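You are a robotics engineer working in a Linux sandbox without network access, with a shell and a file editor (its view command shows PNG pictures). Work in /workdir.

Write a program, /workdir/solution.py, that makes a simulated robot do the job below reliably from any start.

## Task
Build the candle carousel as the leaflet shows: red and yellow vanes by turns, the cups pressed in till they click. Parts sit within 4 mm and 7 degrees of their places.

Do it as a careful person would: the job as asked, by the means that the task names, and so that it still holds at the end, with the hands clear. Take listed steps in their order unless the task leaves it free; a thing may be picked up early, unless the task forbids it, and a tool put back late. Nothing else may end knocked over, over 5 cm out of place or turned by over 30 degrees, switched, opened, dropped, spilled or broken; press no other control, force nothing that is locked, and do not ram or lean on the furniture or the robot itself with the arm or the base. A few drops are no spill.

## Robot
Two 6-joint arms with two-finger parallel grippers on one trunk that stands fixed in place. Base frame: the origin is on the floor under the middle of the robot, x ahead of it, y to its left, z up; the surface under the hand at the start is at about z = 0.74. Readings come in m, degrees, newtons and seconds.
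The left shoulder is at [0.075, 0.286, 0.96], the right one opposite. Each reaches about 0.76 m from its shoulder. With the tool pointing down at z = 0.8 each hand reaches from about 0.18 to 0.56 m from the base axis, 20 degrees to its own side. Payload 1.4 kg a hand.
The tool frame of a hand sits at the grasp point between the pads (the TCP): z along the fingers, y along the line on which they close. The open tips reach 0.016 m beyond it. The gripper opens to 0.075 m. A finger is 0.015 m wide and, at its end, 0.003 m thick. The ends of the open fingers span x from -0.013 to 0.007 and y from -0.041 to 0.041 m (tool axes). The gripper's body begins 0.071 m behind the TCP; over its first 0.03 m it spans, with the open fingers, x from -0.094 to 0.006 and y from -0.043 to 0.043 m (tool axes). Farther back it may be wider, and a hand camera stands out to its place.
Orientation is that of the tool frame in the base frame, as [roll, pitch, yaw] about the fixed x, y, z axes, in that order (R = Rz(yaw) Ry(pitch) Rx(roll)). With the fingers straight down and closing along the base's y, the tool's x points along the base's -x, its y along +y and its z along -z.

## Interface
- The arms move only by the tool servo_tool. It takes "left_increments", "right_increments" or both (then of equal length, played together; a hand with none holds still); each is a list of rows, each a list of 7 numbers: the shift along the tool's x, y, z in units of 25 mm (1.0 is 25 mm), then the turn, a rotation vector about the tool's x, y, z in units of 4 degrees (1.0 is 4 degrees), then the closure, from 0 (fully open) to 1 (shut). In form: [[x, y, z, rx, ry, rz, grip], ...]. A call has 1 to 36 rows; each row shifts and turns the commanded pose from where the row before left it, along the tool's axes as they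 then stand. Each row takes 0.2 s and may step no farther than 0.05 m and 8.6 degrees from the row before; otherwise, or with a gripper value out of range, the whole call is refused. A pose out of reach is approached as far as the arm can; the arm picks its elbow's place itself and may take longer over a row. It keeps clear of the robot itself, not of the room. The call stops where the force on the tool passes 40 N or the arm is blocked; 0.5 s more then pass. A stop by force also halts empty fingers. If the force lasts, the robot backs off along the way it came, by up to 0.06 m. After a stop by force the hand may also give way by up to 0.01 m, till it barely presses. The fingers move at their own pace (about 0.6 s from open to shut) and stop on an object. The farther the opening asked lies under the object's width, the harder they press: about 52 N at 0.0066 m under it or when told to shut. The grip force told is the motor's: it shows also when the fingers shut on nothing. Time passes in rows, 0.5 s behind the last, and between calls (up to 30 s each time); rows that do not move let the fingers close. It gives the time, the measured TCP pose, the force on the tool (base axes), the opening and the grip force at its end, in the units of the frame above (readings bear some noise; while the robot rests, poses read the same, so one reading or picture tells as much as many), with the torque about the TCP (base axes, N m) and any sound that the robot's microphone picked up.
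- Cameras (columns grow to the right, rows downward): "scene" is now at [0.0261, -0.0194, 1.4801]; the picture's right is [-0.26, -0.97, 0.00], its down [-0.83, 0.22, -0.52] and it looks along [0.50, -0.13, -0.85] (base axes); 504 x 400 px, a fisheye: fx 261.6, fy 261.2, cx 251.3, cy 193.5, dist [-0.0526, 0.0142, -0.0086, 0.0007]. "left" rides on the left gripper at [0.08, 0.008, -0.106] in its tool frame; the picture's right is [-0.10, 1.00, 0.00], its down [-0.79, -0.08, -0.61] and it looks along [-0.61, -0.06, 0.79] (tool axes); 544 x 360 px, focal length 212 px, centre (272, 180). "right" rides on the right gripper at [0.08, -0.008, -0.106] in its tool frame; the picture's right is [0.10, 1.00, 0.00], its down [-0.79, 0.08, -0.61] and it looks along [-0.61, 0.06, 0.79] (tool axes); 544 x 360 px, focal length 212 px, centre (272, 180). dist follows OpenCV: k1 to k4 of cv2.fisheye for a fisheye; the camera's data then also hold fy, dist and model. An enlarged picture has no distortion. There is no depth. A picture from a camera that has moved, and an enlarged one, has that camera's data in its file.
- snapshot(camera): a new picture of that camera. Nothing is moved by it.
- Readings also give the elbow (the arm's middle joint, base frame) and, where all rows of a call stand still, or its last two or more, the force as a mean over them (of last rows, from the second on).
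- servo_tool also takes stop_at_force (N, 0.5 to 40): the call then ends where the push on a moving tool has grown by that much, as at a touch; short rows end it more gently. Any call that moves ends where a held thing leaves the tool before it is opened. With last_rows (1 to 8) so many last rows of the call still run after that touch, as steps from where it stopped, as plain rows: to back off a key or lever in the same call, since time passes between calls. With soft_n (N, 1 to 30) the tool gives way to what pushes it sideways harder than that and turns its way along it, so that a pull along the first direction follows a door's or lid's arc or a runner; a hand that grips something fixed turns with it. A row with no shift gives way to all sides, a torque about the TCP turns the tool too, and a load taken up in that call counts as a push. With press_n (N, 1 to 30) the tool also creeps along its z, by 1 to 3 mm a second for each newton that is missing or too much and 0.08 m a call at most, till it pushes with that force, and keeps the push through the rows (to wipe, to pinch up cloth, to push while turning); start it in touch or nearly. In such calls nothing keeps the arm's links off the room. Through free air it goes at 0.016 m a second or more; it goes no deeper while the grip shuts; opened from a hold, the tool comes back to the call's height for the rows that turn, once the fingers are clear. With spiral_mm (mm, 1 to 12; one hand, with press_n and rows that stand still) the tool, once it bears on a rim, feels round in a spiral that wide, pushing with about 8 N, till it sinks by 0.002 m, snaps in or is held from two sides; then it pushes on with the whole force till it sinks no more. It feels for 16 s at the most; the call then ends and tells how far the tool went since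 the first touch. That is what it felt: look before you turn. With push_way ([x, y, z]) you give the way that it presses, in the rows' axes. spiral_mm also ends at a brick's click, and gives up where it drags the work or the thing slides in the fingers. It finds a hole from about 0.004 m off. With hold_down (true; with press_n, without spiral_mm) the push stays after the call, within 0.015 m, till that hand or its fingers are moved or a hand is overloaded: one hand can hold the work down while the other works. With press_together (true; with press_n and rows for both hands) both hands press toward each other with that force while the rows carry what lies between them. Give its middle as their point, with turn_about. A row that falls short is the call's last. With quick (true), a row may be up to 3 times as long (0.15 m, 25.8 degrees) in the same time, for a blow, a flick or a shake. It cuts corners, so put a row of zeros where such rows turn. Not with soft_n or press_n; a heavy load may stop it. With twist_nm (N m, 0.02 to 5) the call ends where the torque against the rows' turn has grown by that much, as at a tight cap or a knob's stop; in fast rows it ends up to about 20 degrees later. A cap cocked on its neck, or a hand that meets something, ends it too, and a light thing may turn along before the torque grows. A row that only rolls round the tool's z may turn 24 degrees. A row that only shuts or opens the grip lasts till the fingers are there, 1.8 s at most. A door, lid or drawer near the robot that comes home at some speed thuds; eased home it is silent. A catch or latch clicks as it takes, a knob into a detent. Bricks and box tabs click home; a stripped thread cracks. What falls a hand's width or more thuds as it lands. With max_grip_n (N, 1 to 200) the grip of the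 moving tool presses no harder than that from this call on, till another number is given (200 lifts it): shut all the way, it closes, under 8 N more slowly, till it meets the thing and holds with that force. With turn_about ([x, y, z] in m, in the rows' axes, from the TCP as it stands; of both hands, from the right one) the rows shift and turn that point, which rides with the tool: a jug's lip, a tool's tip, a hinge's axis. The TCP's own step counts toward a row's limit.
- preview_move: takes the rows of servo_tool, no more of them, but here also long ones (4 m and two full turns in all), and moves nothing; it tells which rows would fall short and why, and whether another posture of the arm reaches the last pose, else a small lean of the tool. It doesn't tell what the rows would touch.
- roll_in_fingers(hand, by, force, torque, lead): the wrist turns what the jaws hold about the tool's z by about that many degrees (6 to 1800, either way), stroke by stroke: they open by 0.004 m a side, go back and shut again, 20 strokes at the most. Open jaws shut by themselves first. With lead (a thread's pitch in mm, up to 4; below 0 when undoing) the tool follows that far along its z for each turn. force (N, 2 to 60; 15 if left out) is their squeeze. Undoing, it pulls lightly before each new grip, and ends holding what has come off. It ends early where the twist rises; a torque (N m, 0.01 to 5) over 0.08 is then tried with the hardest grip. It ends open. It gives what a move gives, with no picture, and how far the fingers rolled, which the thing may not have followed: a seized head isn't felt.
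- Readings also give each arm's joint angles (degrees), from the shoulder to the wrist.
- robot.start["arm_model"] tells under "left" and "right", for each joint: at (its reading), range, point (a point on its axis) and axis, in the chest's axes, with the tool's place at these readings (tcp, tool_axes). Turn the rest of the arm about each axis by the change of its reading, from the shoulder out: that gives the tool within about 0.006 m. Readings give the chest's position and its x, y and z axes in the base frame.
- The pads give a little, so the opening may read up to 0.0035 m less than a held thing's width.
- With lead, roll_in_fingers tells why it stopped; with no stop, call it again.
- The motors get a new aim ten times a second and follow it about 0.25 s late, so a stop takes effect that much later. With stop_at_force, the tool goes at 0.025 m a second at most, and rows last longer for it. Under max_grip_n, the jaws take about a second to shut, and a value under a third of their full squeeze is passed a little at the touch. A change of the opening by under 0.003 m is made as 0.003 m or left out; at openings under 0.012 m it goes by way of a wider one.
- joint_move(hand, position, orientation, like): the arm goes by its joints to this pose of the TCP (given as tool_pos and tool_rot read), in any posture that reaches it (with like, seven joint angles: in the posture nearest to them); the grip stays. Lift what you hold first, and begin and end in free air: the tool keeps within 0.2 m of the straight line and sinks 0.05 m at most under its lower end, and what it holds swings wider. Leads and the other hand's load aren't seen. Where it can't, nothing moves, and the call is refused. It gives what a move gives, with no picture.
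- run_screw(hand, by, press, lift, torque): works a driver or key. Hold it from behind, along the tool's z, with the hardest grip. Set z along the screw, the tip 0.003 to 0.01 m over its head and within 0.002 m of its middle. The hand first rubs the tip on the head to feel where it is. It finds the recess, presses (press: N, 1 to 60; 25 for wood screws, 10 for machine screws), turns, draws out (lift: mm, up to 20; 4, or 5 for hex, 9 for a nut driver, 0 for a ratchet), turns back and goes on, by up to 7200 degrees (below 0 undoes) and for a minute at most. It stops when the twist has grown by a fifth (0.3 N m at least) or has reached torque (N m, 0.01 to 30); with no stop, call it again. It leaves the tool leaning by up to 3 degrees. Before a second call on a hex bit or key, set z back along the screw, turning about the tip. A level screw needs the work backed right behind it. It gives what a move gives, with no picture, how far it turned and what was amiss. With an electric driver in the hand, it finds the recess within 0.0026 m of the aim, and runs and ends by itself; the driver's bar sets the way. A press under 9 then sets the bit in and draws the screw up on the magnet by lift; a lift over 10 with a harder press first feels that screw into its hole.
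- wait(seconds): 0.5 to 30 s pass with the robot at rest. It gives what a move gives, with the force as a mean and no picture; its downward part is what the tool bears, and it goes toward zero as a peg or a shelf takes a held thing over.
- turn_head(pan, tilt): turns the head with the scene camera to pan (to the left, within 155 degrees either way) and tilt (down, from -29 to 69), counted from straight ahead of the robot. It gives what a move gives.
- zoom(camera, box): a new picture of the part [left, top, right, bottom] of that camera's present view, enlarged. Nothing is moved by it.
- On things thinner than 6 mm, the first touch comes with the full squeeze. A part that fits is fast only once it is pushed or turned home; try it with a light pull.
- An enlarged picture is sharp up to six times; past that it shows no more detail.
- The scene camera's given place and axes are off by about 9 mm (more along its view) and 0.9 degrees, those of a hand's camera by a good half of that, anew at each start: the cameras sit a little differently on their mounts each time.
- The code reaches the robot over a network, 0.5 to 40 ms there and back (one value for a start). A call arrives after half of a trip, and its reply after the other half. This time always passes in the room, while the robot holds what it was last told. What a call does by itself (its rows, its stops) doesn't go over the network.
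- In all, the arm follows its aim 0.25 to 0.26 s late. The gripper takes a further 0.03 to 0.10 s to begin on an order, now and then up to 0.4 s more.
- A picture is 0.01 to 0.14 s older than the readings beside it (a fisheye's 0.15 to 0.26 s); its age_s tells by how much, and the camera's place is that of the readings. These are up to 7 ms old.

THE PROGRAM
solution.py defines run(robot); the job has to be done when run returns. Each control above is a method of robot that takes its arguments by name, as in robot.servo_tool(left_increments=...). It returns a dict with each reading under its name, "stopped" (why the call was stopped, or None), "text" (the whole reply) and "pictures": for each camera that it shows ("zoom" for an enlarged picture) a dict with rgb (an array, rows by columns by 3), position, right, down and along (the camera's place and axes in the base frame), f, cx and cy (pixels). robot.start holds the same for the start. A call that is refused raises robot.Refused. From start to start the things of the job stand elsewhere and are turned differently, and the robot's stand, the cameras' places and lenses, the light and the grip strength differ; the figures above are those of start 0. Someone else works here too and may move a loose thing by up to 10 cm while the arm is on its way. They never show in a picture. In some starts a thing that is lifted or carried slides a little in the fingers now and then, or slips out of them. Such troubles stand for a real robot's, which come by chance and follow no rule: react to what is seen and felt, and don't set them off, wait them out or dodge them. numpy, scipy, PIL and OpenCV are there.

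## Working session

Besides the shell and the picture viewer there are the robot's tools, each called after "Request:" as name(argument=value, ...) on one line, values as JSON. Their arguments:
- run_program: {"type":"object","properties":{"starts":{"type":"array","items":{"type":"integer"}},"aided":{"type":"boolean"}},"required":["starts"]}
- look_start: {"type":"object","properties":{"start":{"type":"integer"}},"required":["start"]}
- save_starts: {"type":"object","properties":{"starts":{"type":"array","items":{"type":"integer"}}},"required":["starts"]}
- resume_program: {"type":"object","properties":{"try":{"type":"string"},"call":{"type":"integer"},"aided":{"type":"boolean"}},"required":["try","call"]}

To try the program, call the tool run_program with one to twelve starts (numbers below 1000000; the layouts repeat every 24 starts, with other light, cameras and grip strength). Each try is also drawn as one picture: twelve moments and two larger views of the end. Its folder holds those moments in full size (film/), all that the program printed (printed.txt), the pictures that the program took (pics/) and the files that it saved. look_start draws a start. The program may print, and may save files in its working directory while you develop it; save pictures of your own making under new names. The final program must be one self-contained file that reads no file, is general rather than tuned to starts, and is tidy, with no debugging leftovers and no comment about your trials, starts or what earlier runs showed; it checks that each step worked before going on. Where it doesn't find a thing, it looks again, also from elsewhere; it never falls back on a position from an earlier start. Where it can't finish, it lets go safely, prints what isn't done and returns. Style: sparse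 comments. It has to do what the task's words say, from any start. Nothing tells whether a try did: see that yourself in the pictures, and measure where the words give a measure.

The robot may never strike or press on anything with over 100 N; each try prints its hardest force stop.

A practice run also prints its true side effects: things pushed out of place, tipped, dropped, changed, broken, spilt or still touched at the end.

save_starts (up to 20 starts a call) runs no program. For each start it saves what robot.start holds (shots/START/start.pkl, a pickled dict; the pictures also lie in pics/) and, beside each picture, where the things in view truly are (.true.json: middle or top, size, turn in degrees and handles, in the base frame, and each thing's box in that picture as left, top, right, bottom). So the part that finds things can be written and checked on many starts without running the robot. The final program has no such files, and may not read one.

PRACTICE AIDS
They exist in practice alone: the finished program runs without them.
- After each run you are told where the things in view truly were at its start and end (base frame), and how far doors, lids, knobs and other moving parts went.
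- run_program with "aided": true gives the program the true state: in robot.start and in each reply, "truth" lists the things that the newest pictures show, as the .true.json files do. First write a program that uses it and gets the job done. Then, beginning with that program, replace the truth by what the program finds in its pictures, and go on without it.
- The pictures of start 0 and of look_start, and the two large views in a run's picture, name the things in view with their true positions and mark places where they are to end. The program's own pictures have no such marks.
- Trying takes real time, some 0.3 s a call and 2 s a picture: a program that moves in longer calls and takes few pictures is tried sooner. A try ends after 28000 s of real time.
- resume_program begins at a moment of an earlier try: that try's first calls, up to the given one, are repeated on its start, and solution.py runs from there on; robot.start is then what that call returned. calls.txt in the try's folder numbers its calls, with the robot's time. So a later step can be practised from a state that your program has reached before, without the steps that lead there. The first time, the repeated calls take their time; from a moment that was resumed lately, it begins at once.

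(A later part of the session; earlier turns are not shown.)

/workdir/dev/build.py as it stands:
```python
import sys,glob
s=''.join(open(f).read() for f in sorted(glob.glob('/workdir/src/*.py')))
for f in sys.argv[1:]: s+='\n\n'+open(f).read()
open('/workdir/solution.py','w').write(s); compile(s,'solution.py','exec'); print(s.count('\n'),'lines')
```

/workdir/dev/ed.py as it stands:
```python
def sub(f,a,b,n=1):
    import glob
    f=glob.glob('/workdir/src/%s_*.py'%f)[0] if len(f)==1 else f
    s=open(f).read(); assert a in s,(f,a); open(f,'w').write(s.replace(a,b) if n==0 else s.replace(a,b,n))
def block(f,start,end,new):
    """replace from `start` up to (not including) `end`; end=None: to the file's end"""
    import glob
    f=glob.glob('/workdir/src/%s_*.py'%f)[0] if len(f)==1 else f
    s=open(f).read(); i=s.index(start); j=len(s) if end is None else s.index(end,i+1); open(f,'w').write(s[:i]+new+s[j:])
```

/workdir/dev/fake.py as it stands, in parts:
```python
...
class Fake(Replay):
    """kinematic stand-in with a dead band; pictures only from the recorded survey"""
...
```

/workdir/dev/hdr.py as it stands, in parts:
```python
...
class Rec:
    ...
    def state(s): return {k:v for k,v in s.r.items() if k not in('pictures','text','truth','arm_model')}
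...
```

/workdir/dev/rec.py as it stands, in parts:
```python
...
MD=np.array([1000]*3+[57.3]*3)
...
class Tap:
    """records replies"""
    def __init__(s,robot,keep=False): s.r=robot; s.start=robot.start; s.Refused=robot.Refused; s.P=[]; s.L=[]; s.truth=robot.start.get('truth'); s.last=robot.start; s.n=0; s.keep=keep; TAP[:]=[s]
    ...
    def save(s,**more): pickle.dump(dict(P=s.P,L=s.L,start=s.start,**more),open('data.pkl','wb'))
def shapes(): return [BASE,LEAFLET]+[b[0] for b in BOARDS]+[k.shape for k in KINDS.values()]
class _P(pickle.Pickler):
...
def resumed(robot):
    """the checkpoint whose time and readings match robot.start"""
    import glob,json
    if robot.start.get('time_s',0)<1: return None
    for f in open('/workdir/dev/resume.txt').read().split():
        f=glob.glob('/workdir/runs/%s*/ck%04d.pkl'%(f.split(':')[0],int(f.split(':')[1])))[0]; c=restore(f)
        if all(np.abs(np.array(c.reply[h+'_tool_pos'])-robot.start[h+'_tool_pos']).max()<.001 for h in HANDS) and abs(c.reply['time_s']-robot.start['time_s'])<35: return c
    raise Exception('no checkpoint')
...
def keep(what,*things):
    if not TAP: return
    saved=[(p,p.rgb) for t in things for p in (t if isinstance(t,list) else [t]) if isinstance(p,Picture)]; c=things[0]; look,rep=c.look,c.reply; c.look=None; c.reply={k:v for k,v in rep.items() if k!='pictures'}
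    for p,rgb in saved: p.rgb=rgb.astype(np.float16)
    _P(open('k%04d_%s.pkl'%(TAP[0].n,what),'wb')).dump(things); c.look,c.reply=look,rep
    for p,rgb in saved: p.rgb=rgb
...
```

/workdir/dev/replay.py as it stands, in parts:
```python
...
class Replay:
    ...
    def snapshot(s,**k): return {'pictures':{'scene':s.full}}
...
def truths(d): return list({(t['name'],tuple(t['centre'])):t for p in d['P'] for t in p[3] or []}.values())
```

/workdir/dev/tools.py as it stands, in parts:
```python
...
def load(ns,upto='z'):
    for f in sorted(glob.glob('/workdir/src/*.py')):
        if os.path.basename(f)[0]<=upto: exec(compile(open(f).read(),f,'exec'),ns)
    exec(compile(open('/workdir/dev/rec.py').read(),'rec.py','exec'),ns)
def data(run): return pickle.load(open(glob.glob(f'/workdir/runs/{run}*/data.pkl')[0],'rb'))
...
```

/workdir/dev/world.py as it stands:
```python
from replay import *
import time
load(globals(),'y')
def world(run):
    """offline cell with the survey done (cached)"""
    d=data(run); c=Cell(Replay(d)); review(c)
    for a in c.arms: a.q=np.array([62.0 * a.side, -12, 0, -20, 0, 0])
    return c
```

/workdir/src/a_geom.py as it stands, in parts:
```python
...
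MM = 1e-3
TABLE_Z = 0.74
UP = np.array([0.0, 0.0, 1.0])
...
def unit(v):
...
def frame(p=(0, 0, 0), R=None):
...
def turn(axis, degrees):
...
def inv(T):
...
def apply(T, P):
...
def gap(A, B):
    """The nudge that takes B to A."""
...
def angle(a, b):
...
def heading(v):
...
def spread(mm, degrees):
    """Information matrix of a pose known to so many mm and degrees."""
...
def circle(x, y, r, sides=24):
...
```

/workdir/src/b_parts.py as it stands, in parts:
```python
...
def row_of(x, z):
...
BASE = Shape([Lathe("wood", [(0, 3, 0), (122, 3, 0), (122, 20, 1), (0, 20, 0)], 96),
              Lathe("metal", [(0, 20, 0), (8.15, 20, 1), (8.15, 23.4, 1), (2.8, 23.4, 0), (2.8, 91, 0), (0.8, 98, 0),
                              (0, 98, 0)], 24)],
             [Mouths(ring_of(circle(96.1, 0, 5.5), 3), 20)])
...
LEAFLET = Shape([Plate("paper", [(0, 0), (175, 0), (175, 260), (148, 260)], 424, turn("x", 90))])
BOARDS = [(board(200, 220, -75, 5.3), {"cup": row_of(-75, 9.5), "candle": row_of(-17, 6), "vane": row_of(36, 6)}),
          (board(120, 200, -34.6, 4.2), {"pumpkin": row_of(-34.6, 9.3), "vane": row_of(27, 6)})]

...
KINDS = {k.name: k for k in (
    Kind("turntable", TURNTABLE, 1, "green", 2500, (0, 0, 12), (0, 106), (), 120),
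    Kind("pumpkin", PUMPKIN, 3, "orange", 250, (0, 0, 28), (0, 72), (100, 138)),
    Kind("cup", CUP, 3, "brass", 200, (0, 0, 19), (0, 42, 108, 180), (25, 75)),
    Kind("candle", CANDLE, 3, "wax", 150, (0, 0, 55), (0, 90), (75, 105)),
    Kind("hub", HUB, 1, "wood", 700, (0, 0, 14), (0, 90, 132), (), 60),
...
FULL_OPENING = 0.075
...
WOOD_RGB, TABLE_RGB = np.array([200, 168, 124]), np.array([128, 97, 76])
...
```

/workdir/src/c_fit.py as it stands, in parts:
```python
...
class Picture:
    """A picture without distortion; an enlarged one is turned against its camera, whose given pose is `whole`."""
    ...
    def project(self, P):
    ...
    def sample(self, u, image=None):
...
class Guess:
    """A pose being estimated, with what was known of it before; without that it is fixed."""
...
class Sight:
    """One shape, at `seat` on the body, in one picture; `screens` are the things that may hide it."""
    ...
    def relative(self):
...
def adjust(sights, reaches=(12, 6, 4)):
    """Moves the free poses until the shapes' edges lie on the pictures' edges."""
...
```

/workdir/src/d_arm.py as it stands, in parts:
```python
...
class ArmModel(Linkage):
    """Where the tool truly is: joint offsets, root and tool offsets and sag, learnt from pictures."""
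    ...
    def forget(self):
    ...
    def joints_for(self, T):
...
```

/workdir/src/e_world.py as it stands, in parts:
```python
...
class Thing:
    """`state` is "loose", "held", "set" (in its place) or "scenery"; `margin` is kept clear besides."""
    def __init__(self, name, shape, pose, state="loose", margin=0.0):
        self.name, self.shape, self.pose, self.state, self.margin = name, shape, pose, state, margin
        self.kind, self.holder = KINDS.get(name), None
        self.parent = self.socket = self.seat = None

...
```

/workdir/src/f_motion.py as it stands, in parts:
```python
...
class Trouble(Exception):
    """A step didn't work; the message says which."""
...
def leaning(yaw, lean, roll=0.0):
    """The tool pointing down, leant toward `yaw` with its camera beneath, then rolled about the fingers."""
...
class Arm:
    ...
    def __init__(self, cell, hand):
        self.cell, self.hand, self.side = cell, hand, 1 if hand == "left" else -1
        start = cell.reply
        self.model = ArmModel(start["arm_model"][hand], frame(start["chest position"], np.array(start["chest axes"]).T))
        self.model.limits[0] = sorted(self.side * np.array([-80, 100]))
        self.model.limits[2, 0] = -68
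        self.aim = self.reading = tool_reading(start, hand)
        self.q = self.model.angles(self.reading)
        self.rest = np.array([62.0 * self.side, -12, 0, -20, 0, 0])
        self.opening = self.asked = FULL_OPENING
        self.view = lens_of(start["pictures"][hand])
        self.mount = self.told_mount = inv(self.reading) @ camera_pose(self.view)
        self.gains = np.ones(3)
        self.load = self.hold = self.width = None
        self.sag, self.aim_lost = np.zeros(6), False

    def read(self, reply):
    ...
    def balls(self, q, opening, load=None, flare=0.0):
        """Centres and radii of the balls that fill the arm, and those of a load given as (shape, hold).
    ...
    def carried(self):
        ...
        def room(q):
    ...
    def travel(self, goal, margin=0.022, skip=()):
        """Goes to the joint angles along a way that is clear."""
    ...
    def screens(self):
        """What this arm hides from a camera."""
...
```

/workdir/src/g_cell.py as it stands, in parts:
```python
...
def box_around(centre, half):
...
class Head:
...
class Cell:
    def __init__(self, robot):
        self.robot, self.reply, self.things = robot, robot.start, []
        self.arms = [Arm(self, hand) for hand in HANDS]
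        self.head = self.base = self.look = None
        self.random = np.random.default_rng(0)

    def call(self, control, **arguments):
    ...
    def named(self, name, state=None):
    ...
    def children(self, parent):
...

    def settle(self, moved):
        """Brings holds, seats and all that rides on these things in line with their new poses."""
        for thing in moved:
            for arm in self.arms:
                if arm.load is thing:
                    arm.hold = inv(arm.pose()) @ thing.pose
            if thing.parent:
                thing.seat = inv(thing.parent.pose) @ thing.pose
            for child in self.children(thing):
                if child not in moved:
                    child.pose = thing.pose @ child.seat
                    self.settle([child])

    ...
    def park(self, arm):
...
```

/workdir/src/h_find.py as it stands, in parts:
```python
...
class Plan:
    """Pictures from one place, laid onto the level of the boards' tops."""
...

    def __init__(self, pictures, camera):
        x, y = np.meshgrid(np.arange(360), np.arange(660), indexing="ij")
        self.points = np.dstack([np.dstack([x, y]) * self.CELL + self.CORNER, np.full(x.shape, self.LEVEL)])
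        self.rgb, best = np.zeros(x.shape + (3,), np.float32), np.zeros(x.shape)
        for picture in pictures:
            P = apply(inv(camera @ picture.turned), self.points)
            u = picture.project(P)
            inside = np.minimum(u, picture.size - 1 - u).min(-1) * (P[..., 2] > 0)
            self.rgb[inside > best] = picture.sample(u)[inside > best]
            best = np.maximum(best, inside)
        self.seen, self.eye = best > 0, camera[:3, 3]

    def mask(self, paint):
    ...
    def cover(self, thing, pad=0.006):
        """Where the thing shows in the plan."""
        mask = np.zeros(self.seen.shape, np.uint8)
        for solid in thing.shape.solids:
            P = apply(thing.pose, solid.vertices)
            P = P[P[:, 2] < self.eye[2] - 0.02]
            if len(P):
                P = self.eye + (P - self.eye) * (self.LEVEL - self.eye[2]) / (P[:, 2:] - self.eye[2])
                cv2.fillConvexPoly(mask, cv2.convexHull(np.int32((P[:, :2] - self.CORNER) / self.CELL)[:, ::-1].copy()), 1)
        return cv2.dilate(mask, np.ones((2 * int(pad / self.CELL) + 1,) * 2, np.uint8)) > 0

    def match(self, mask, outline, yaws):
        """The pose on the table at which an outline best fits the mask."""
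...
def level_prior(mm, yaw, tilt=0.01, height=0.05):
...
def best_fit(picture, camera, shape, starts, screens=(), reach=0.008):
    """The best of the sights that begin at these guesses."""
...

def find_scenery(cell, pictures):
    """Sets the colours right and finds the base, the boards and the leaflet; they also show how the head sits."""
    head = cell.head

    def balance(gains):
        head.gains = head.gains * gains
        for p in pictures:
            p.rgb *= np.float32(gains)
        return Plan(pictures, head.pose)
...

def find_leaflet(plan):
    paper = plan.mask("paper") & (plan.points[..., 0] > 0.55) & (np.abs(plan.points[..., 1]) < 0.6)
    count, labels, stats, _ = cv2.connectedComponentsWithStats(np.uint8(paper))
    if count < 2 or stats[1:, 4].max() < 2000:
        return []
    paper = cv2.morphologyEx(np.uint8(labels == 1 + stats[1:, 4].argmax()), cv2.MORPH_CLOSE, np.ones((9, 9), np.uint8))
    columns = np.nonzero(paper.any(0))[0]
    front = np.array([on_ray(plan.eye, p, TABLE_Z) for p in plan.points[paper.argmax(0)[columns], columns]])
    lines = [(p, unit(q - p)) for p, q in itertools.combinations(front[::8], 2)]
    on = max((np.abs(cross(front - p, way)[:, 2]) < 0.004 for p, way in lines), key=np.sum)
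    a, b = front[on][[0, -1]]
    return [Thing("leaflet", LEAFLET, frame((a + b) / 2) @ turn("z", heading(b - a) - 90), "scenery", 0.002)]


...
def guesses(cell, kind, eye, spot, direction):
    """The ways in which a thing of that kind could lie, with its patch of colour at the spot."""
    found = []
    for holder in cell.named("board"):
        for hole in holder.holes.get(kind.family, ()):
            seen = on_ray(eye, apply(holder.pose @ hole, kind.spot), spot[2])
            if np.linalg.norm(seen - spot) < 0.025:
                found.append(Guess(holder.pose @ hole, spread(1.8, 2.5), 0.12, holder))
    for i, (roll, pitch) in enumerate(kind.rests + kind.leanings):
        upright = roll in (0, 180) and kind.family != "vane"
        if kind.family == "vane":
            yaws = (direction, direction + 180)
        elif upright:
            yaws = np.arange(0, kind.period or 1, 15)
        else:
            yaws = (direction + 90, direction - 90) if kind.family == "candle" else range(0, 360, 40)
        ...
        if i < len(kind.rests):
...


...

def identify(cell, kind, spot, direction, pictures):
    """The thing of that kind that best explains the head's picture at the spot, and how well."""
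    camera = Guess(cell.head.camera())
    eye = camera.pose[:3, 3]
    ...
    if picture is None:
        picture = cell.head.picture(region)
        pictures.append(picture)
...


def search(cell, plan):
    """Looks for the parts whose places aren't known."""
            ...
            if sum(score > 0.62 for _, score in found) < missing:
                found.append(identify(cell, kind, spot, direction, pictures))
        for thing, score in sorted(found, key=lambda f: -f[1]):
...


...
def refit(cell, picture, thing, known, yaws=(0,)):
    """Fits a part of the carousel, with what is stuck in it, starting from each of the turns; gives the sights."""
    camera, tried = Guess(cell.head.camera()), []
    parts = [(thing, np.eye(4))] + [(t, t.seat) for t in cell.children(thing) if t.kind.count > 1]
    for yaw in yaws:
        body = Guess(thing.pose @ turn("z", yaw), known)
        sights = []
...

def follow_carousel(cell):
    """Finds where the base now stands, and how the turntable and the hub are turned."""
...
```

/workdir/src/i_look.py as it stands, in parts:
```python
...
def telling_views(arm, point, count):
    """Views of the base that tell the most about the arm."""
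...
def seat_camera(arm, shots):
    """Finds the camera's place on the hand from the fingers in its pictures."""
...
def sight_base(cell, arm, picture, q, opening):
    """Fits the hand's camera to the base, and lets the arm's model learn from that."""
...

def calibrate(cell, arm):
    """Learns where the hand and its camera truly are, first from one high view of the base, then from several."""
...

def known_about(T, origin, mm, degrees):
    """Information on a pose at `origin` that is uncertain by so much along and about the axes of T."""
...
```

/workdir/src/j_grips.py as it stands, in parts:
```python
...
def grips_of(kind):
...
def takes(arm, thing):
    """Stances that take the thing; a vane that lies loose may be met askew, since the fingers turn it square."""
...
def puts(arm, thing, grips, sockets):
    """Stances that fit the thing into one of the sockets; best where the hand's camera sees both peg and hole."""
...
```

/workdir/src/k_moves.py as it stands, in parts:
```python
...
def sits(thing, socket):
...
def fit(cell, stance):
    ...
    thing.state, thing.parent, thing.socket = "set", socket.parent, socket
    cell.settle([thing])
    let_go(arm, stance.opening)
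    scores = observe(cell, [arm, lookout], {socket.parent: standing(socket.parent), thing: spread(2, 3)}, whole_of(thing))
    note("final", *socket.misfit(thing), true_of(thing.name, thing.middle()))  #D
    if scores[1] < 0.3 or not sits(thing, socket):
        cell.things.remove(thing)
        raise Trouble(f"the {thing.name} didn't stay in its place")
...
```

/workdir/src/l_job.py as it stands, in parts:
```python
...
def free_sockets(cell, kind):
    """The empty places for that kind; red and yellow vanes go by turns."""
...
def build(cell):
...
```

```bash
cd /workdir; cat > /tmp/e1.py <<'EOF'
import sys; sys.path.insert(0,'/workdir/dev')
from ed import *
sub('h','''    def __init__(self, pictures, camera):
        x, y''','''    def __init__(self, pictures, camera, arms=()):
        x, y''')
sub('h','''        self.seen, self.eye = best > 0, camera[:3, 3]
''','''        self.pictures, self.eye, seen = pictures, camera[:3, 3], np.uint8(best > 0)
        for arm in arms:
            for centre, radius in zip(*arm.balls(arm.q, arm.opening, arm.carried())):
                if centre[2] < self.eye[2] - 0.05:
                    scale = (self.eye[2] - self.LEVEL) / (self.eye[2] - centre[2])
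                    cv2.circle(seen, self.cells(centre[None])[0].tolist(), int((radius + 0.006) * scale / self.CELL), 0, -1)
        self.seen = seen > 0

    def cells(self, P):
        P = self.eye + (P - self.eye) * (self.LEVEL - self.eye[2]) / (P[:, 2:] - self.eye[2])
        return np.int32((P[:, :2] - self.CORNER) / self.CELL)[:, ::-1].copy()
''')
sub('h','''                P = self.eye + (P - self.eye) * (self.LEVEL - self.eye[2]) / (P[:, 2:] - self.eye[2])
                cv2.fillConvexPoly(mask, cv2.convexHull(np.int32((P[:, :2] - self.CORNER) / self.CELL)[:, ::-1].copy()), 1)
''','''                cv2.fillConvexPoly(mask, cv2.convexHull(self.cells(P)), 1)
''')
block('h','def find_scenery','def find_leaflet','''def on_table(pose):
    return frame([*pose[:2, 3], TABLE_Z]) @ turn("z", heading(pose[:, 0]))


def tile_of(cell, plan, point):
    return min(plan.pictures, key=lambda p: np.linalg.norm(p.project(apply(inv(cell.head.pose @ p.turned), point)) - p.size / 2))


def find_flat(cell, plan, shape, others):
    """Seeks the base or a board where the others aren't; gives its pose, or None."""
    mask = plan.mask("wood")
    for thing in others:
        mask &= ~plan.cover(thing)
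    if shape is BASE:
        pose, yaws = plan.match(mask | plan.mask("green"), circle(0, 0, 0.122), [0]), range(0, 120, 15)
    else:
        pose, yaws = plan.match(mask, shape.solids[0].polygon, range(-90, 90, 3)), (0, 180)
    starts = [Guess(pose @ turn("z", yaw), level_prior(10, 12, 0.7, 5)) for yaw in yaws]
    sight = best_fit(tile_of(cell, plan, pose[:3, 3]), Guess(cell.head.pose), shape, starts)
    return on_table(sight.body.pose) if sight.score > 0.45 else None


def find_scenery(cell, pictures):
    """Sets the colours right and finds the base, the boards and the leaflet; they also show how the head sits."""
    head, found = cell.head, []

    def balance(gains):
        head.gains = head.gains * gains
        for p in pictures:
            p.rgb *= np.float32(gains)
        return Plan(pictures, head.pose)

    plan = Plan(pictures, head.pose)
    plan = balance(TABLE_RGB / np.median(plan.rgb[50:300, 60:600].reshape(-1, 3), 0))
    middle = plan.match(plan.mask("wood"), circle(0, 0, 0.122), [0])[:3, 3]
    plan = balance(WOOD_RGB / np.median(plan.rgb[np.linalg.norm(plan.points - middle, axis=2) < 0.1], 0))
    for shape in (BASE, *BOARDS):
        pose = find_flat(cell, plan, shape, found)
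        if pose is not None:
            found.append(Thing("base" if shape is BASE else "board", shape, pose, "scenery"))
        elif shape is BASE:
            raise Trouble("the base isn't in view")
    camera = Guess(head.pose, spread([6, 6, 9], 0.7))
    sights = [Sight(tile_of(cell, plan, t.middle()), camera, t.shape, Guess(t.pose, level_prior(10, 3)), count=400) for t in found]
    adjust(sights, (6, 4, 4))
    head.pose, cell.base = camera.pose, found[0]
    for thing, sight in zip(found, sights):
        thing.pose = sight.body.pose
    cell.things += found + find_leaflet(Plan(pictures, head.pose))


def follow_boards(cell, plan):
    for board in cell.named("board"):
        sight = Sight(tile_of(cell, plan, board.middle()), Guess(cell.head.pose), board.shape, Guess(board.pose, level_prior(5, 2)),
                      cell.screens(plan.eye, board.middle(), board.shape.radius, [board]))
        adjust([sight], (6, 4))
        pose = sight.body.pose
        if sight.score < 0.45:
            pose = find_flat(cell, plan, board.shape, [t for t in cell.things if t.state == "scenery" and t is not board])
        if pose is not None and np.linalg.norm(gap(pose, board.pose) * [1, 1, 1, 0.1, 0.1, 0.1]) > 0.003:
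            note("board moved", sight.score, gap(pose, board.pose) * MD)  #D
            board.pose = pose


''')
sub('b','''BOARDS = [(board(200, 220, -75, 5.3), {"cup": row_of(-75, 9.5), "candle": row_of(-17, 6), "vane": row_of(36, 6)}),
          (board(120, 200, -34.6, 4.2), {"pumpkin": row_of(-34.6, 9.3), "vane": row_of(27, 6)})]''','''BOARDS = {board(200, 220, -75, 5.3): {"cup": row_of(-75, 9.5), "candle": row_of(-17, 6), "vane": row_of(36, 6)},
          board(120, 200, -34.6, 4.2): {"pumpkin": row_of(-34.6, 9.3), "vane": row_of(27, 6)}}''')
sub('dev/rec.py','[b[0] for b in BOARDS]','list(BOARDS)')
sub('h','holder.holes.get(kind.family, ())','BOARDS[holder.shape].get(kind.family, ())')
sub('h','''def identify(cell, kind, spot, direction, pictures):
    """The thing of that kind that best explains the head's picture at the spot, and how well."""
    camera = Guess(cell.head.camera())''','''def identify(cell, viewer, kind, spot, direction, pictures):
    """The thing of that kind that best explains the viewer's picture at the spot, and how well."""
    camera = Guess(viewer.camera())''')
sub('h','picture = cell.head.picture(region)','picture = viewer.picture(region)')
sub('h','def search(cell, plan):','def search(cell, viewer, plan):')
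sub('h','identify(cell, kind, spot, direction, pictures))','identify(cell, viewer, kind, spot, direction, pictures))')
block('h','def follow_carousel',None,'''def follow_carousel(cell, plan):
    """Finds where the base now stands and how the turntable and the hub are turned; forgets parts that have left them."""
    base = cell.base

    def look():
        heights = (0, 0.24 if cell.named("hub", "set") else 0.1)
        return cell.head.picture(np.vstack([apply(base.pose, np.c_[circle(0, 0, 0.135), np.full(24, z)]) for z in heights]))

    for thing in cell.things:
        if thing.state == "set":
            thing.seat = thing.socket.seat @ turn("z", heading((inv(thing.socket.seat) @ thing.seat)[:, 0]))
    base.pose, picture = on_table(base.pose), look()
    cell.settle([base])
    sights = refit(cell, picture, base, level_prior(10, 4))
    if sights[base].score < 0.5:
        pose = find_flat(cell, plan, BASE, cell.named("board"))
        if pose is None:
            raise Trouble("the base isn't in view")
        base.pose = pose
        cell.settle([base])
        picture = look()
        sights = refit(cell, picture, base, level_prior(10, 6), range(0, 360, 15))
    for rotor in cell.named("turntable", "set") + cell.named("hub", "set"):
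        for yaws in (0, -10, 10, -20, 20), range(0, 360, 10):
            seen = refit(cell, picture, rotor, spread([1, 1, 0.5], [0.3, 0.3, 8]), yaws)
            if all(s.score > 0.4 for s in seen.values() if len(s.points) > 20):
                break
        sights.update(seen)
    note("carousel", np.array([s.score for s in sights.values()]), base.pose[:2, 3], [round(heading(t.pose[:, 0]), 1) for t in cell.things if t.name in ("base", "turntable", "hub") and t.state != "loose"], shot=sights.values())  #D
    for thing, sight in sights.items():
        if thing is not base and sight.score < 0.22 and len(sight.points) > 0.5 * sight.unscreened > 10:
            note("gone", thing.name, sight.score)  #D
            cell.forget(thing)


def review(cell):
    """With idle hands out of the way, looks over the table; loose things whose place looks different are sought anew."""
    for arm in cell.arms:
        if not arm.load:
            cell.park(arm)
    head = cell.head = cell.head or Head(cell)
    tiles = [head.picture(box_around([0.52, y, 0.76], [0.29, 0.24, 0])) for y in (0.4, 0, -0.4)]
    first = not cell.base
    if first:
        find_scenery(cell, tiles)
    plan = Plan(tiles, head.pose, [arm for arm in cell.arms if arm.load])
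    if not first:
        follow_boards(cell, plan)
        follow_carousel(cell, plan)
    look = cv2.blur(plan.rgb, (3, 3))
    for thing in cell.named("", "loose"):
        if thing.look and plan.seen[thing.look[0]].mean() > 0.95:
            if (np.abs(look[thing.look[0]] - thing.look[1]).max(-1) > 22).mean() > 0.12:
                note("changed", thing.name)  #D
                cell.forget(thing)
    search(cell, head, plan)
    for thing in cell.named("", "loose"):
        patch = np.nonzero(plan.cover(thing, 0.002))
        if len(patch[0]) and plan.seen[patch].mean() > 0.95:
            thing.look = patch, look[patch]
''')
sub('h','''    cell.settle([thing])
    return best
''','''    cell.settle([thing])
    return {part: sight for (part, _), sight in zip(parts, best)}
''')
sub('h','''    parts = [(thing, np.eye(4))] + [(t, t.seat) for t in cell.children(thing) if t.kind.count > 1]
''','''    parts = [(thing, np.eye(4))] + [(t, t.seat) for t in cell.children(thing) if t.kind.count > 1]
    parts += [(t, seat @ t.seat) for part, seat in parts[1:] for t in cell.children(part)]
''')
sub('e','self.parent = self.socket = self.seat = None','self.parent = self.socket = self.seat = self.look = None')
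sub('g','self.head = self.base = self.look = None','self.head = self.base = None')
sub('g','''    def settle(self''','''    def forget(self, thing):
        for child in self.children(thing):
            self.forget(child)
        self.things.remove(thing)

    def settle(self''')
sub('dev/rec.py',"look,rep=c.look,c.reply; c.look=None; ","rep=c.reply; ")
sub('dev/rec.py',"c.look,c.reply=look,rep","c.reply=rep")
for f in 'ikl': 
    try: sub(f,'cell.things.remove(','cell.forget(',0)
    except AssertionError: pass
block('i','def calibrate','def known_about','''def view_base(cell, arm):
    """Learns where the hand and its camera truly are, first from one high view of the base, then from several."""
    shots, top = [], apply(cell.base.pose, [0, 0, 20 * MM])
    way = unit((top - arm.model.root[:3, 3]) * [1, 1, 0])
    first = arm.model.joints_for(frame(arm.model.root[:3, 3] * [1, 1, 0] + 0.33 * way + 1.0 * UP) @ leaning(heading(way), 0))
    for count in (1, 6):
        for i, q in enumerate(telling_views(arm, top, count) if shots else [first]):
            arm.asked = (0.075, 0.045, 0.02)[i % 3]
            arm.travel(q, 0.035)
            cell.call("wait", seconds=0.5)
            shots.append((Picture(cell.robot.snapshot(camera=arm.hand)["pictures"][arm.hand]), arm.q, arm.opening))
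        arm.asked = FULL_OPENING
        seat_camera(arm, shots)
        arm.model.forget()
        sights = [s for s in (sight_base(cell, arm, *shot) for shot in shots) if s.score > 0.5]
        if len(sights) < 0.6 * len(shots):
            return False
    spots = np.c_[circle(0, 0, 0.06), np.full(24, 20 * MM)]
    wood = np.vstack([s.picture.sample(s.picture.project(apply(s.relative(), spots))[None])[0] for s in sights])
    arm.gains = WOOD_RGB / np.median(wood, 0)
    return True


def calibrate(cell, arm):
    """Views the base till it has stood still all the while."""
    for _ in range(4):
        before, seen = cell.base.pose, view_base(cell, arm)
        review(cell)
        if seen and np.linalg.norm(gap(cell.base.pose, before) * [1, 1, 1, 0.1, 0.1, 0.1]) < 0.002:
            return
        arm.model.forget()
    raise Trouble(f"the {arm.hand} camera doesn't show the base")


''')
EOF
python3 /tmp/e1.py
cat > dev/x_main.py <<'EOF'
SKIP=()
def run(robot):
    global SKIP
    robot=Tap(robot); c=resumed(robot); t0=time.process_time()
    SKIP=open('/workdir/dev/skip.txt').read().split()
    try:
        if not c:
            c=Cell(robot); review(c)
            for a in c.arms: calibrate(c,a)
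        build(c)
        print({k:len(c.named(k,'set')) for k in KINDS},'cpu %d'%(time.process_time()-t0))
    finally: robot.save()
EOF
cat > dev/t_fake.py <<'EOF'
from fake import *
import builtins
SKIP=[a[1:] for a in sys.argv if a[0]=='-']; V='v' in sys.argv
_note=note
def note(*a,**k):
    if V or a[0] in('ROUTE','TROUBLE') or a[0].isupper(): _note(*a)
true_of=lambda *a:None
def offline(run):
    global review,observe,look_closer,look_at_load,close_on,let_go
    r=Fake(data(run)); c=Cell(r); review_(c)
    review=lambda cell:[cell.park(a) for a in cell.arms if not a.load]
    observe=lambda cell,viewers,known,focus:np.ones(len(known))
    look_closer=look_at_load=lambda *a:None
    def close_on(s,t): r.width[s.arm.hand]=s.width; close_(s,t)
    def let_go(a,o): r.width[a.hand]=0; let_(a,o)
    st=r.servo_tool
    def servo(**k):
        out=st(**k); out['text']='snap'; return out
    r.servo_tool=servo
    return r,c
review_,close_,let_=review,close_on,let_go
if __name__=='__main__':
  for run in [a for a in sys.argv[1:] if a[0]=='0']:
    r,c=offline(run); t0=time.time(); build(c); print(run,{k:len(c.named(k,'set')) for k in KINDS},r.calls,'calls',r.state['time_s'],'s; cpu',time.time()-t0)
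EOF
echo pumpkin cup candle > dev/skip.txt; cd dev; python3 t_fake.py 013_start3 2>&1 | cut -c1-170 | tail -50
```

```text
Traceback (most recent call last):
  File "/workdir/dev/t_fake.py", line 24, in <module>
    r,c=offline(run); t0=time.time(); build(c); print(run,{k:len(c.named(k,'set')) for k in KINDS},r.calls,'calls',r.state['time_s'],'s; cpu',time.time()-t0)
                                      ~~~~~^^^
  File "/workdir/src/l_job.py", line 58, in build
    if kind.family in SKIP:  #D
                      ^^^^
NameError: name 'SKIP' is not defined
```

```bash
cd /workdir/dev; cat > t_fake.py <<'EOF'
from fake import *
import world as W
W.SKIP=[a[1:] for a in sys.argv if a[0]=='-']; V='v' in sys.argv
def quiet(*a,**k):
    if V or a[0].isupper(): note(*a)
W.note=quiet; W.true_of=lambda *a:None
def offline(run):
    r=Fake(data(run)); c=Cell(r); review(c)
    W.review=lambda cell:[cell.park(a) for a in cell.arms if not a.load]
    W.observe=lambda cell,viewers,known,focus:np.ones(len(known))
    W.look_closer=W.look_at_load=lambda *a:None
    def close(s,t): r.width[s.arm.hand]=s.width; close_on(s,t)
    def let(a,o): r.width[a.hand]=0; let_go(a,o)
    W.close_on,W.let_go=close,let
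    st=r.servo_tool
    def servo(**k):
        out=st(**k); out['text']='snap'; return out
    r.servo_tool=servo
    return r,c
if __name__=='__main__':
  for run in [a for a in sys.argv[1:] if a[0]=='0']:
    r,c=offline(run); t0=time.time(); build(c); print(run,{k:len(c.named(k,'set')) for k in KINDS},r.calls,'calls',r.state['time_s'],'s; cpu',time.time()-t0)
EOF
python3 t_fake.py 013_start3 2>&1 | cut -c1-150 | tail -50
```

```text
  ROUTE turntable 1.34 right 0.68 [0.5 1.4 121.3]  right 0.66 [-1.5 0.0 121.3] lean 50.25 50.00
  ROUTE turntable 0.22 right 0.00 [0.5 1.4 121.3]  right 0.22 [0.5 1.4 121.3] lean 50.31 50.00
the turntable doesn't go into its place
  TROUBLE the turntable doesn't go into its place
  ROUTE turntable 0.22 right 0.00 [0.5 1.4 121.3]  right 0.22 [0.5 1.4 121.3] lean 49.19 50.00
the turntable doesn't go into its place
  TROUBLE the turntable doesn't go into its place
  ROUTE turntable 0.22 right 0.00 [0.5 1.4 121.3]  right 0.22 [0.5 1.4 121.3] lean 49.19 50.00
the turntable doesn't go into its place
  TROUBLE the turntable doesn't go into its place
  ROUTE turntable 0.22 right 0.00 [0.5 1.4 121.3]  right 0.22 [0.5 1.4 121.3] lean 48.40 50.00
the turntable doesn't go into its place
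  TROUBLE the turntable doesn't go into its place
013_start3 {'turntable': 0, 'pumpkin': 0, 'cup': 0, 'candle': 0, 'hub': 0, 'red vane': 0, 'yellow vane': 0} 452 calls 586.9000000000008 s; cpu 5.68521
```

```bash
cd /workdir/dev; python3 t_fake.py 013_start3 v 2>&1 | cut -c1-150 | head -24
```

```text
  ROUTE turntable 1.34 right 0.68 [0.5 1.4 121.3]  right 0.66 [-1.5 0.0 121.3] lean 50.25 50.00
  at grasp [-0.25 -0.10 -0.38 0.03 0.61 0.02]
  closed turntable 20.40 20.40 0.00
  ROUTE turntable 0.22 right 0.00 [0.5 1.4 121.3]  right 0.22 [0.5 1.4 121.3] lean 50.31 50.00
  over True 1.16 86.36 0.21
  misfit 1.16 86.36 0.21
  over True 1.01 77.68 0.21
  misfit 1.01 77.68 0.21
  over False 0.84 73.69 0.21
  enter 1.37 71.29 0.36 F [0.90 -0.50 0.30]
  enter 1.18 67.20 0.36 F [0.90 -0.50 0.30]
  down 1.74 2.01 0.49 F [0.90 -0.50 0.30]
  bear 3 13.13 -9.18 2.23 F [0.90 -0.50 0.30]
  rest 4.40 -5.38 0.63 F [0.90 -0.50 0.30]
  misfit 4.40 -5.38 0.63
  over True 1.11 77.77 0.10
  misfit 1.11 77.77 0.10
  over False 0.76 73.78 0.10
  enter 0.73 70.99 0.21 F [0.90 -0.50 0.30]
  enter 0.47 66.90 0.22 F [0.90 -0.50 0.30]
  down 0.70 1.90 0.21 F [0.90 -0.50 0.30]
  bear 3 14.45 -9.25 2.62 F [0.90 -0.50 0.30]
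  rest 5.59 -5.57 1.01 F [0.90 -0.50 0.30]
  misfit 5.59 -5.57 1.01
```

```bash
cd /workdir/dev; sed -i 's/^def offline(run):/W.Arm.give=lambda s,f:np.zeros(6)\ndef offline(run):/' t_fake.py; python3 t_fake.py 013_start3 2>&1 | cut -c1-150 | tail -32; cd ..; python3 dev/build.py dev/rec.py dev/x_main.py
```

```text
  ROUTE turntable 1.34 right 0.68 [0.5 1.4 121.3]  right 0.66 [-1.5 0.0 121.3] lean 50.25 50.00
  ROUTE turntable 0.22 right 0.00 [0.5 1.4 121.3]  right 0.22 [0.5 1.4 121.3] lean 50.31 50.00
  ROUTE pumpkin 1.24 right 0.49 [-6.0 -3.4 32.8]  right 0.76 [-6.9 0.0 32.8] lean 50.11 50.00
  ROUTE pumpkin 0.58 right 0.00 [-6.0 -3.4 32.8]  right 0.58 [-6.0 -3.4 32.8] lean 49.78 50.00
  ROUTE pumpkin 1.33 right 0.51 [-2.4 -6.5 32.8]  right 0.81 [-6.9 0.0 32.8] lean 50.01 50.00
  ROUTE pumpkin 0.63 right 0.00 [-2.4 -6.5 32.8]  right 0.63 [-2.4 -6.5 32.8] lean 50.01 50.00
there is no way to bring the pumpkin to its place
  TROUBLE there is no way to bring the pumpkin to its place
there is no way to bring the pumpkin to its place
  TROUBLE there is no way to bring the pumpkin to its place
there is no way to bring the pumpkin to its place
  TROUBLE there is no way to bring the pumpkin to its place
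there is no way to bring the pumpkin to its place
  TROUBLE there is no way to bring the pumpkin to its place
013_start3 {'turntable': 1, 'pumpkin': 2, 'cup': 0, 'candle': 0, 'hub': 0, 'red vane': 0, 'yellow vane': 0} 91 calls 152.79999999999995 s; cpu 5.80138
2387 lines
```

```bash
cd /workdir/dev; cat > t_far.py <<'EOF'
from world import *
import pickle
for s in range(12):
    T={}
    for f in glob.glob('/workdir/runs/01[234]_start%d/data.pkl'%s):
        d=pickle.load(open(f,'rb'))
        for t in (truths(d) if 'P' in d else []): T[(t['name'],round(t['centre'][0],2),round(t['centre'][1],2))]=t
    if not T: continue
    m=ArmModel(d['start']['arm_model']['left'],frame(d['start']['chest position'])); root=m.root[:3,3]
    out=[]
    for t in T.values():
        c=np.array(t['centre']); r=np.hypot(c[0]-root[0],abs(c[1])-root[1])
        if (r>.6 or r<.3) and 'rack' not in t['name'] and 'leafl' not in t['name']: out.append('%s %.2f t%d'%(t['name'].replace(' leaf vane','V').replace('peg ',''),r,t['tilt']))
    print(s,out)
print(root,m.links,m.tool[:3,3],m.limits)
EOF
python3 t_far.py
```

```text
1 ['carousel turntable 0.30 t0', 'pumpkin 0.27 t0', 'pumpkin 0.25 t0', 'candle cup 0.24 t0']
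2 ['carousel turntable 0.26 t0', 'pumpkin 0.28 t0', 'pumpkin 0.26 t0', 'yellowV 0.69 t42', 'yellowV 0.66 t42', 'candle cup 0.27 t0']
3 ['pumpkin 0.66 t0']
4 ['pumpkin 0.25 t0', 'pumpkin 0.62 t0']
6 ['pumpkin 0.28 t0', 'yellowV 0.72 t42', 'yellowV 0.65 t42']
7 ['pumpkin 0.65 t0', 'fan hub 0.26 t0', 'yellowV 0.65 t42']
8 ['fan hub 0.26 t0', 'yellowV 0.66 t42', 'redV 0.67 t42', 'yellowV 0.70 t53']
9 ['fan hub 0.29 t0', 'yellowV 0.60 t3', 'redV 0.61 t3', 'yellowV 0.62 t31']
10 ['fan hub 0.29 t0', 'yellowV 0.64 t53']
11 ['pumpkin 0.25 t0', 'yellowV 0.63 t42']
[0.1 0.3 1.0] [array([0.0, 0.0, 0.0]), array([-0.0, -0.0,  0.3]), array([ 0.2, -0.0,  0.1]), array([-0.0,  0.0, -0.1])] [-0.0  0.0 -0.2] [[-173.0  148.0]
 [ -88.0  118.0]
 [ -88.0   85.0]
 [-178.0   -2.0]
 [ -88.0   88.0]
 [-118.0  118.0]]
```

```bash
cd /workdir/dev; cat > t_why.py <<'EOF'
from t_fake import *
r,c=offline('013_start3'); build(c)
np.set_printoptions(precision=3)
t=c.named('pumpkin','loose')[0]; print(t.pose[:3,3],c.base.pose[:3,3],c.arms[1].model.root[:3,3],c.arms[1].model.links,c.arms[1].model.tool[:3,3])
for a in c.arms:
    S=takes(a,t); print(a.hand,[(round(s.cost,1),int(angle(s.tool[:3,2],-UP)),a.model.joints_for(s.tool).round()) for s in S[:4]])
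    P=puts(a,t,grips_of(t.kind),free_sockets(c,t.kind)); print(' puts',[(round(s.cost,1),int(angle(s.tool[:3,2],-UP))) for s in P[:8]])
print(free_sockets(c,t.kind)[0].pose()[:3,3])
a=c.arms[1]
for lean in (30,40,50,60,70,80):
  for roll in (0,45,90):
    R=[x for x in np.arange(.2,.9,.005) if a.model.room(a.model.joints_for(frame([x,-.3,.77])@leaning(0,lean,roll)))>3]
    q=a.model.joints_for(frame([R[-1],-.3,.77])@leaning(0,lean,roll)); cs,rs=a.balls(q,.05)
    print(lean,roll,'x max %.3f'%R[-1],'low %.3f'%((cs[:,2]-rs).min()-.74),end=' | ')
  print()
EOF
python3 t_why.py | tail -12
```

```text
[ 0.718 -0.294  0.740] [0.487 0.083 0.740] [ 0.060 -0.300  0.960] [array([ 0.020, -0.000,  0.000]), array([-0.000,  0.000,  0.264]), array([0.245, 0.000, 0.060]), array([-0.000, -0.000, -0.074])] [-0.044 -0.000 -0.166]
left []
 puts [(np.float64(0.8), 49), (np.float64(1.2), 49), (np.float64(1.3), 59), (np.float64(1.3), 50), (np.float64(1.5), 40), (np.float64(1.6), 59), (np.float64(1.8), 40), (np.float64(1.9), 50)]
right [(np.float64(0.5), 50, array([ -3.000,  71.000, -37.000, -82.000,  16.000,  13.000])), (np.float64(0.5), 50, array([ -3.000,  69.000, -34.000, -83.000,  16.000,  14.000])), (np.float64(2.0), 40, array([  1.000,  79.000, -60.000, -59.000,  -2.000,  -2.000]))]
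 puts []
[0.509 0.118 0.767]
30 0 x max 0.670 low 0.013 | 30 45 x max 0.685 low 0.004 | 30 90 x max 0.710 low 0.002 | 
40 0 x max 0.710 low 0.014 | 40 45 x max 0.720 low 0.003 | 40 90 x max 0.745 low 0.000 | 
50 0 x max 0.745 low 0.015 | 50 45 x max 0.755 low 0.002 | 50 90 x max 0.775 low -0.001 | 
60 0 x max 0.775 low -0.006 | 60 45 x max 0.780 low 0.002 | 60 90 x max 0.795 low -0.002 | 
70 0 x max 0.800 low -0.031 | 70 45 x max 0.800 low -0.012 | 70 90 x max 0.805 low -0.001 | 
80 0 x max 0.810 low -0.055 | 80 45 x max 0.810 low -0.035 | 80 90 x max 0.805 low -0.008 | 
```

Request:
run_program(starts=[8,3,1,9], aided=true)

```text
start 8: the program ran to its end; ended at 450 s after 343 calls; force stops 0; side effects: cr vane4 is still touched; picture: runs/022_start8/film.png
truly, at the start (base frame, m): carousel base middle [0.487, -0.004, 0.789], turned -88.0 degrees; carousel turntable middle [0.38, -0.453, 0.836], turned -12.0 degrees; peg pumpkin middle [0.505, -0.225, 0.775], turned -90.0 degrees; slim candle middle [0.514, 0.337, 0.787], turned -84.0 degrees; peg pumpkin middle [0.404, -0.2, 0.765], turned -163.0 degrees; slim candle middle [0.522, 0.263, 0.787], turned -84.0 degrees; peg pumpkin middle [0.539, -0.452, 0.765], turned 108.0 degrees; slim candle middle [0.529, 0.188, 0.787], turned -84.0 degrees; fan hub middle [0.308, -0.237, 0.764], turned -118.0 degrees; red leaf vane middle [0.529, 0.479, 0.747], turned 27.0 degrees; yellow leaf vane middle [0.635, 0.199, 0.767], turned 6.0 degrees; red leaf vane middle [0.627, 0.274, 0.767], turned 6.0 degrees; yellow leaf vane middle [0.701, -0.135, 0.747], turned 104.0 degrees; red leaf vane middle [0.724, -0.247, 0.747], turned 33.0 degrees; yellow leaf vane middle [0.756, -0.388, 0.748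], turned -137.0 degrees; candle cup middle [0.471, 0.383, 0.756], turned 62.0 degrees
truly, at the end (base frame, m): carousel base middle [0.487, -0.004, 0.789], turned -88.0 degrees; carousel turntable middle [0.487, -0.004, 0.862], turned 131.0 degrees; peg pumpkin middle [0.505, -0.225, 0.775], turned -90.0 degrees; slim candle middle [0.514, 0.337, 0.787], turned -84.0 degrees; peg pumpkin middle [0.404, -0.2, 0.765], turned -163.0 degrees; slim candle middle [0.522, 0.263, 0.787], turned -84.0 degrees; slim candle middle [0.529, 0.188, 0.787], turned -84.0 degrees; fan hub middle [0.488, -0.004, 0.965], turned -148.0 degrees; red leaf vane middle [0.553, -0.039, 0.963], turned -28.0 degrees; yellow leaf vane middle [0.635, 0.199, 0.767], turned 6.0 degrees; red leaf vane middle [0.425, -0.044, 0.963], turned -148.0 degrees; yellow leaf vane middle [0.701, -0.135, 0.747], turned 104.0 degrees; red leaf vane middle [0.482, 0.072, 1.03], turned 93.0 degrees; yellow leaf vane middle [0.756, -0.388, 0.748], turned -137.0 degrees; candle cup middle [0.471, 0.383, 0.756], turned 62.0 degrees; candle cup middle [0.419, 0.309, 0.756], turned -36.0 degrees
the red vane can't be fitted as it is held
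the red vane can't be fitted as it is held
the red vane can't be fitted as it is held
the red vane can't be fitted as it is held
{'turntable': 1, 'pumpkin': 0, 'cup': 0, 'candle': 0, 'hub': 1, 'red vane': 2, 'yellow vane': 0} cpu 56

start 3: the program crashed; ended at 317 s after 241 calls; force stops 0; side effects: none; picture: runs/022_start3/film.png
truly, at the start (base frame, m): carousel base middle [0.482, 0.086, 0.789], turned -59.0 degrees; carousel turntable middle [0.374, -0.323, 0.836], turned 85.0 degrees; peg pumpkin middle [0.718, -0.291, 0.765], turned 107.0 degrees; slim candle middle [0.452, 0.455, 0.787], turned -90.0 degrees; peg pumpkin middle [0.506, -0.361, 0.765], turned 105.0 degrees; slim candle middle [0.452, 0.38, 0.787], turned -90.0 degrees; peg pumpkin middle [0.397, -0.183, 0.765], turned -175.0 degrees; slim candle middle [0.452, 0.305, 0.787], turned -90.0 degrees; fan hub middle [0.319, -0.137, 0.764], turned 47.0 degrees; red leaf vane middle [0.505, 0.574, 0.747], turned 161.0 degrees; yellow leaf vane middle [0.558, 0.305, 0.767], turned 0.0 degrees; red leaf vane middle [0.558, 0.38, 0.767], turned 0.0 degrees; yellow leaf vane middle [0.619, -0.125, 0.766], turned 0.0 degrees; red leaf vane middle [0.619, -0.2, 0.766], turned 0.0 degrees; yellow leaf vane middle [0.638, -0.381, 0.747], turned 12.0 degrees; candle cup middle [0.328, 0.498, 0.757], turned -178.0 degrees
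truly, at the end (base frame, m): carousel base middle [0.482, 0.086, 0.789], turned -59.0 degrees; carousel turntable middle [0.482, 0.086, 0.862], turned -149.0 degrees; peg pumpkin middle [0.718, -0.291, 0.765], turned 107.0 degrees; slim candle middle [0.452, 0.455, 0.787], turned -90.0 degrees; peg pumpkin middle [0.506, -0.361, 0.765], turned 105.0 degrees; slim candle middle [0.452, 0.38, 0.787], turned -90.0 degrees; peg pumpkin middle [0.397, -0.183, 0.765], turned -175.0 degrees; slim candle middle [0.452, 0.305, 0.787], turned -90.0 degrees; fan hub middle [0.483, 0.086, 0.965], turned 152.0 degrees; red leaf vane middle [0.505, 0.574, 0.747], turned 161.0 degrees; yellow leaf vane middle [0.558, 0.305, 0.767], turned 0.0 degrees; red leaf vane middle [0.558, 0.38, 0.767], turned 0.0 degrees; yellow leaf vane middle [0.619, -0.125, 0.766], turned 0.0 degrees; red leaf vane middle [0.619, -0.2, 0.766], turned 0.0 degrees; yellow leaf vane middle [0.638, -0.381, 0.747], turned 12.0 degrees; candle cup middle [0.328, 0.498, 0.757], turned -178.0 degrees
the hub didn't stay in its place
Traceback (most recent call last):
  File "solution.py", line 2282, in build
    advance(cell, kind)
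    ~~~~~~~^^^^^^^^^^^^
  File "solution.py", line 2253, in advance
    fit(cell, end)
    ~~~^^^^^^^^^^^
  File "solution.py", line 2215, in fit
    raise Trouble(f"the {thing.name} didn't stay in its place")
<run_path>.Trouble: the hub didn't stay in its place

During handling of the above exception, another exception occurred:

Traceback (most recent call last):
  File "solution.py", line 2385, in run
    build(c)
    ~~~~~^^^
  File "solution.py", line 2287, in build
    recover(cell)
    ~~~~~~~^^^^^^
  File "solution.py", line 2270, in recover
    arm.glide(arm.pose() @ shift(z=-0.03))
    ~~~~~~~~~^^^^^^^^^^^^^^^^^^^^^^^^^^^^^
  File "solution.py", line 1119, in glide
    self.step(between(start, T, (i + 1) / n))
    ~~~~~~~~~^^^^^^^^^^^^^^^^^^^^^^^^^^^^^^^^
  File "solution.py", line 1099, in step
    why = self.follow([self.leg(T, point)], force)
                       ~~~~~~~~^^^^^^^^^^
  File "solution.py", line 1095, in leg
    raise Trouble(f"the {self.hand} hand doesn't reach that far")
<run_path>.Trouble: the right hand doesn't reach that far

start 1: the program ran to its end; ended at 353 s after 262 calls; force stops 0; side effects: none; picture: runs/022_start1/film.png
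truly, at the start (base frame, m): carousel base middle [0.485, -0.026, 0.789], turned -101.0 degrees; carousel turntable middle [0.312, -0.461, 0.836], turned 31.0 degrees; peg pumpkin middle [0.326, -0.304, 0.765], turned 83.0 degrees; slim candle middle [0.431, 0.341, 0.787], turned -88.0 degrees; peg pumpkin middle [0.291, -0.213, 0.765], turned 126.0 degrees; slim candle middle [0.433, 0.266, 0.787], turned -88.0 degrees; peg pumpkin middle [0.357, -0.218, 0.765], turned 12.0 degrees; slim candle middle [0.436, 0.191, 0.787], turned -88.0 degrees; fan hub middle [0.453, -0.501, 0.764], turned 160.0 degrees; red leaf vane middle [0.551, 0.382, 0.751], turned -39.0 degrees; yellow leaf vane middle [0.542, 0.195, 0.767], turned 2.0 degrees; red leaf vane middle [0.54, 0.27, 0.767], turned 2.0 degrees; yellow leaf vane middle [0.616, -0.262, 0.766], turned -17.0 degrees; red leaf vane middle [0.594, -0.334, 0.766], turned -17.0 degrees; candle cup middle [0.27, 0.423, 0.757], turned 172.0 degrees; candle cup middle [0.282, 0.315, 0.757], turned -106.0 degrees
truly, at the end (base frame, m): carousel base middle [0.485, -0.026, 0.789], turned -101.0 degrees; carousel turntable middle [0.485, -0.026, 0.862], turned -179.0 degrees; peg pumpkin middle [0.326, -0.304, 0.765], turned 83.0 degrees; slim candle middle [0.431, 0.341, 0.787], turned -88.0 degrees; peg pumpkin middle [0.291, -0.213, 0.765], turned 126.0 degrees; slim candle middle [0.433, 0.266, 0.787], turned -88.0 degrees; peg pumpkin middle [0.357, -0.218, 0.765], turned 12.0 degrees; slim candle middle [0.436, 0.191, 0.787], turned -88.0 degrees; fan hub middle [0.485, -0.026, 0.965], turned -170.0 degrees; red leaf vane middle [0.551, 0.382, 0.751], turned -39.0 degrees; yellow leaf vane middle [0.542, 0.195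, 0.767], turned 2.0 degrees; red leaf vane middle [0.54, 0.27, 0.767], turned 2.0 degrees; yellow leaf vane middle [0.616, -0.262, 0.766], turned -17.0 degrees; red leaf vane middle [0.594, -0.334, 0.766], turned -17.0 degrees; yellow leaf vane middle [0.573, -0.406, 0.766], turned -17.0 degrees; candle cup middle [0.27, 0.423, 0.757], turned 172.0 degrees
the hub didn't stay in its place
the hub isn't where it was
the hub isn't where it was
the hub isn't where it was
{'turntable': 1, 'pumpkin': 0, 'cup': 0, 'candle': 0, 'hub': 0, 'red vane': 0, 'yellow vane': 0} cpu 54

start 9: the program crashed; ended at 95 s after 45 calls; force stops 0; side effects: none; picture: runs/022_start9/film.png
truly, at the start (base frame, m): carousel base middle [0.51, -0.006, 0.789], turned -79.0 degrees; carousel turntable middle [0.385, -0.405, 0.836], turned -90.0 degrees; peg pumpkin middle [0.321, -0.104, 0.765], turned -60.0 degrees; slim candle middle [0.511, 0.34, 0.787], turned -87.0 degrees; peg pumpkin middle [0.517, -0.547, 0.765], turned 174.0 degrees; slim candle middle [0.514, 0.265, 0.787], turned -87.0 degrees; peg pumpkin middle [0.383, -0.514, 0.765], turned -100.0 degrees; slim candle middle [0.518, 0.19, 0.787], turned -87.0 degrees; fan hub middle [0.349, -0.249, 0.764], turned 47.0 degrees; red leaf vane middle [0.55, 0.473, 0.748], turned 65.0 degrees; yellow leaf vane middle [0.625, 0.195, 0.767], turned 3.0 degrees; red leaf vane middle [0.621, 0.27, 0.767], turned 3.0 degrees; yellow leaf vane middle [0.66, -0.234, 0.766], turned 5.0 degrees; red leaf vane middle [0.666, -0.309, 0.766], turned 5.0 degrees; yellow leaf vane middle [0.678, -0.39, 0.758], turned -167.0 degrees; candle cup middle [0.381, 0.321, 0.757], turned 29.0 degrees
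truly, at the end (base frame, m): carousel base middle [0.51, -0.006, 0.789], turned -79.0 degrees; carousel turntable middle [0.385, -0.405, 0.836], turned -90.0 degrees; peg pumpkin middle [0.321, -0.104, 0.765], turned -60.0 degrees; slim candle middle [0.511, 0.34, 0.787], turned -87.0 degrees; peg pumpkin middle [0.517, -0.547, 0.765], turned 174.0 degrees; slim candle middle [0.514, 0.265, 0.787], turned -87.0 degrees; peg pumpkin middle [0.383, -0.514, 0.765], turned -100.0 degrees; slim candle middle [0.518, 0.19, 0.787], turned -87.0 degrees; fan hub middle [0.349, -0.249, 0.764], turned 47.0 degrees; red leaf vane middle [0.55, 0.473, 0.748], turned 65.0 degrees; yellow leaf vane middle [0.625, 0.195, 0.767], turned 3.0 degrees; red leaf vane middle [0.621, 0.27, 0.767], turned 3.0 degrees; yellow leaf vane middle [0.66, -0.234, 0.766], turned 5.0 degrees; red leaf vane middle [0.666, -0.309, 0.766], turned 5.0 degrees; yellow leaf vane middle [0.678, -0.39, 0.758], turned -167.0 degrees; candle cup middle [0.381, 0.321, 0.757], turned 29.0 degrees
Traceback (most recent call last):
  File "solution.py", line 2384, in run
    for a in c.arms: calibrate(c,a)
                     ~~~~~~~~~^^^^^
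  File "solution.py", line 1693, in calibrate
    review(cell)
    ~~~~~~^^^^^^
  File "solution.py", line 1593, in review
    follow_carousel(cell, plan)
    ~~~~~~~~~~~~~~~^^^^^^^^^^^^
  File "solution.py", line 1562, in follow_carousel
    raise Trouble("the base isn't in view")
<run_path>.Trouble: the base isn't in view
```

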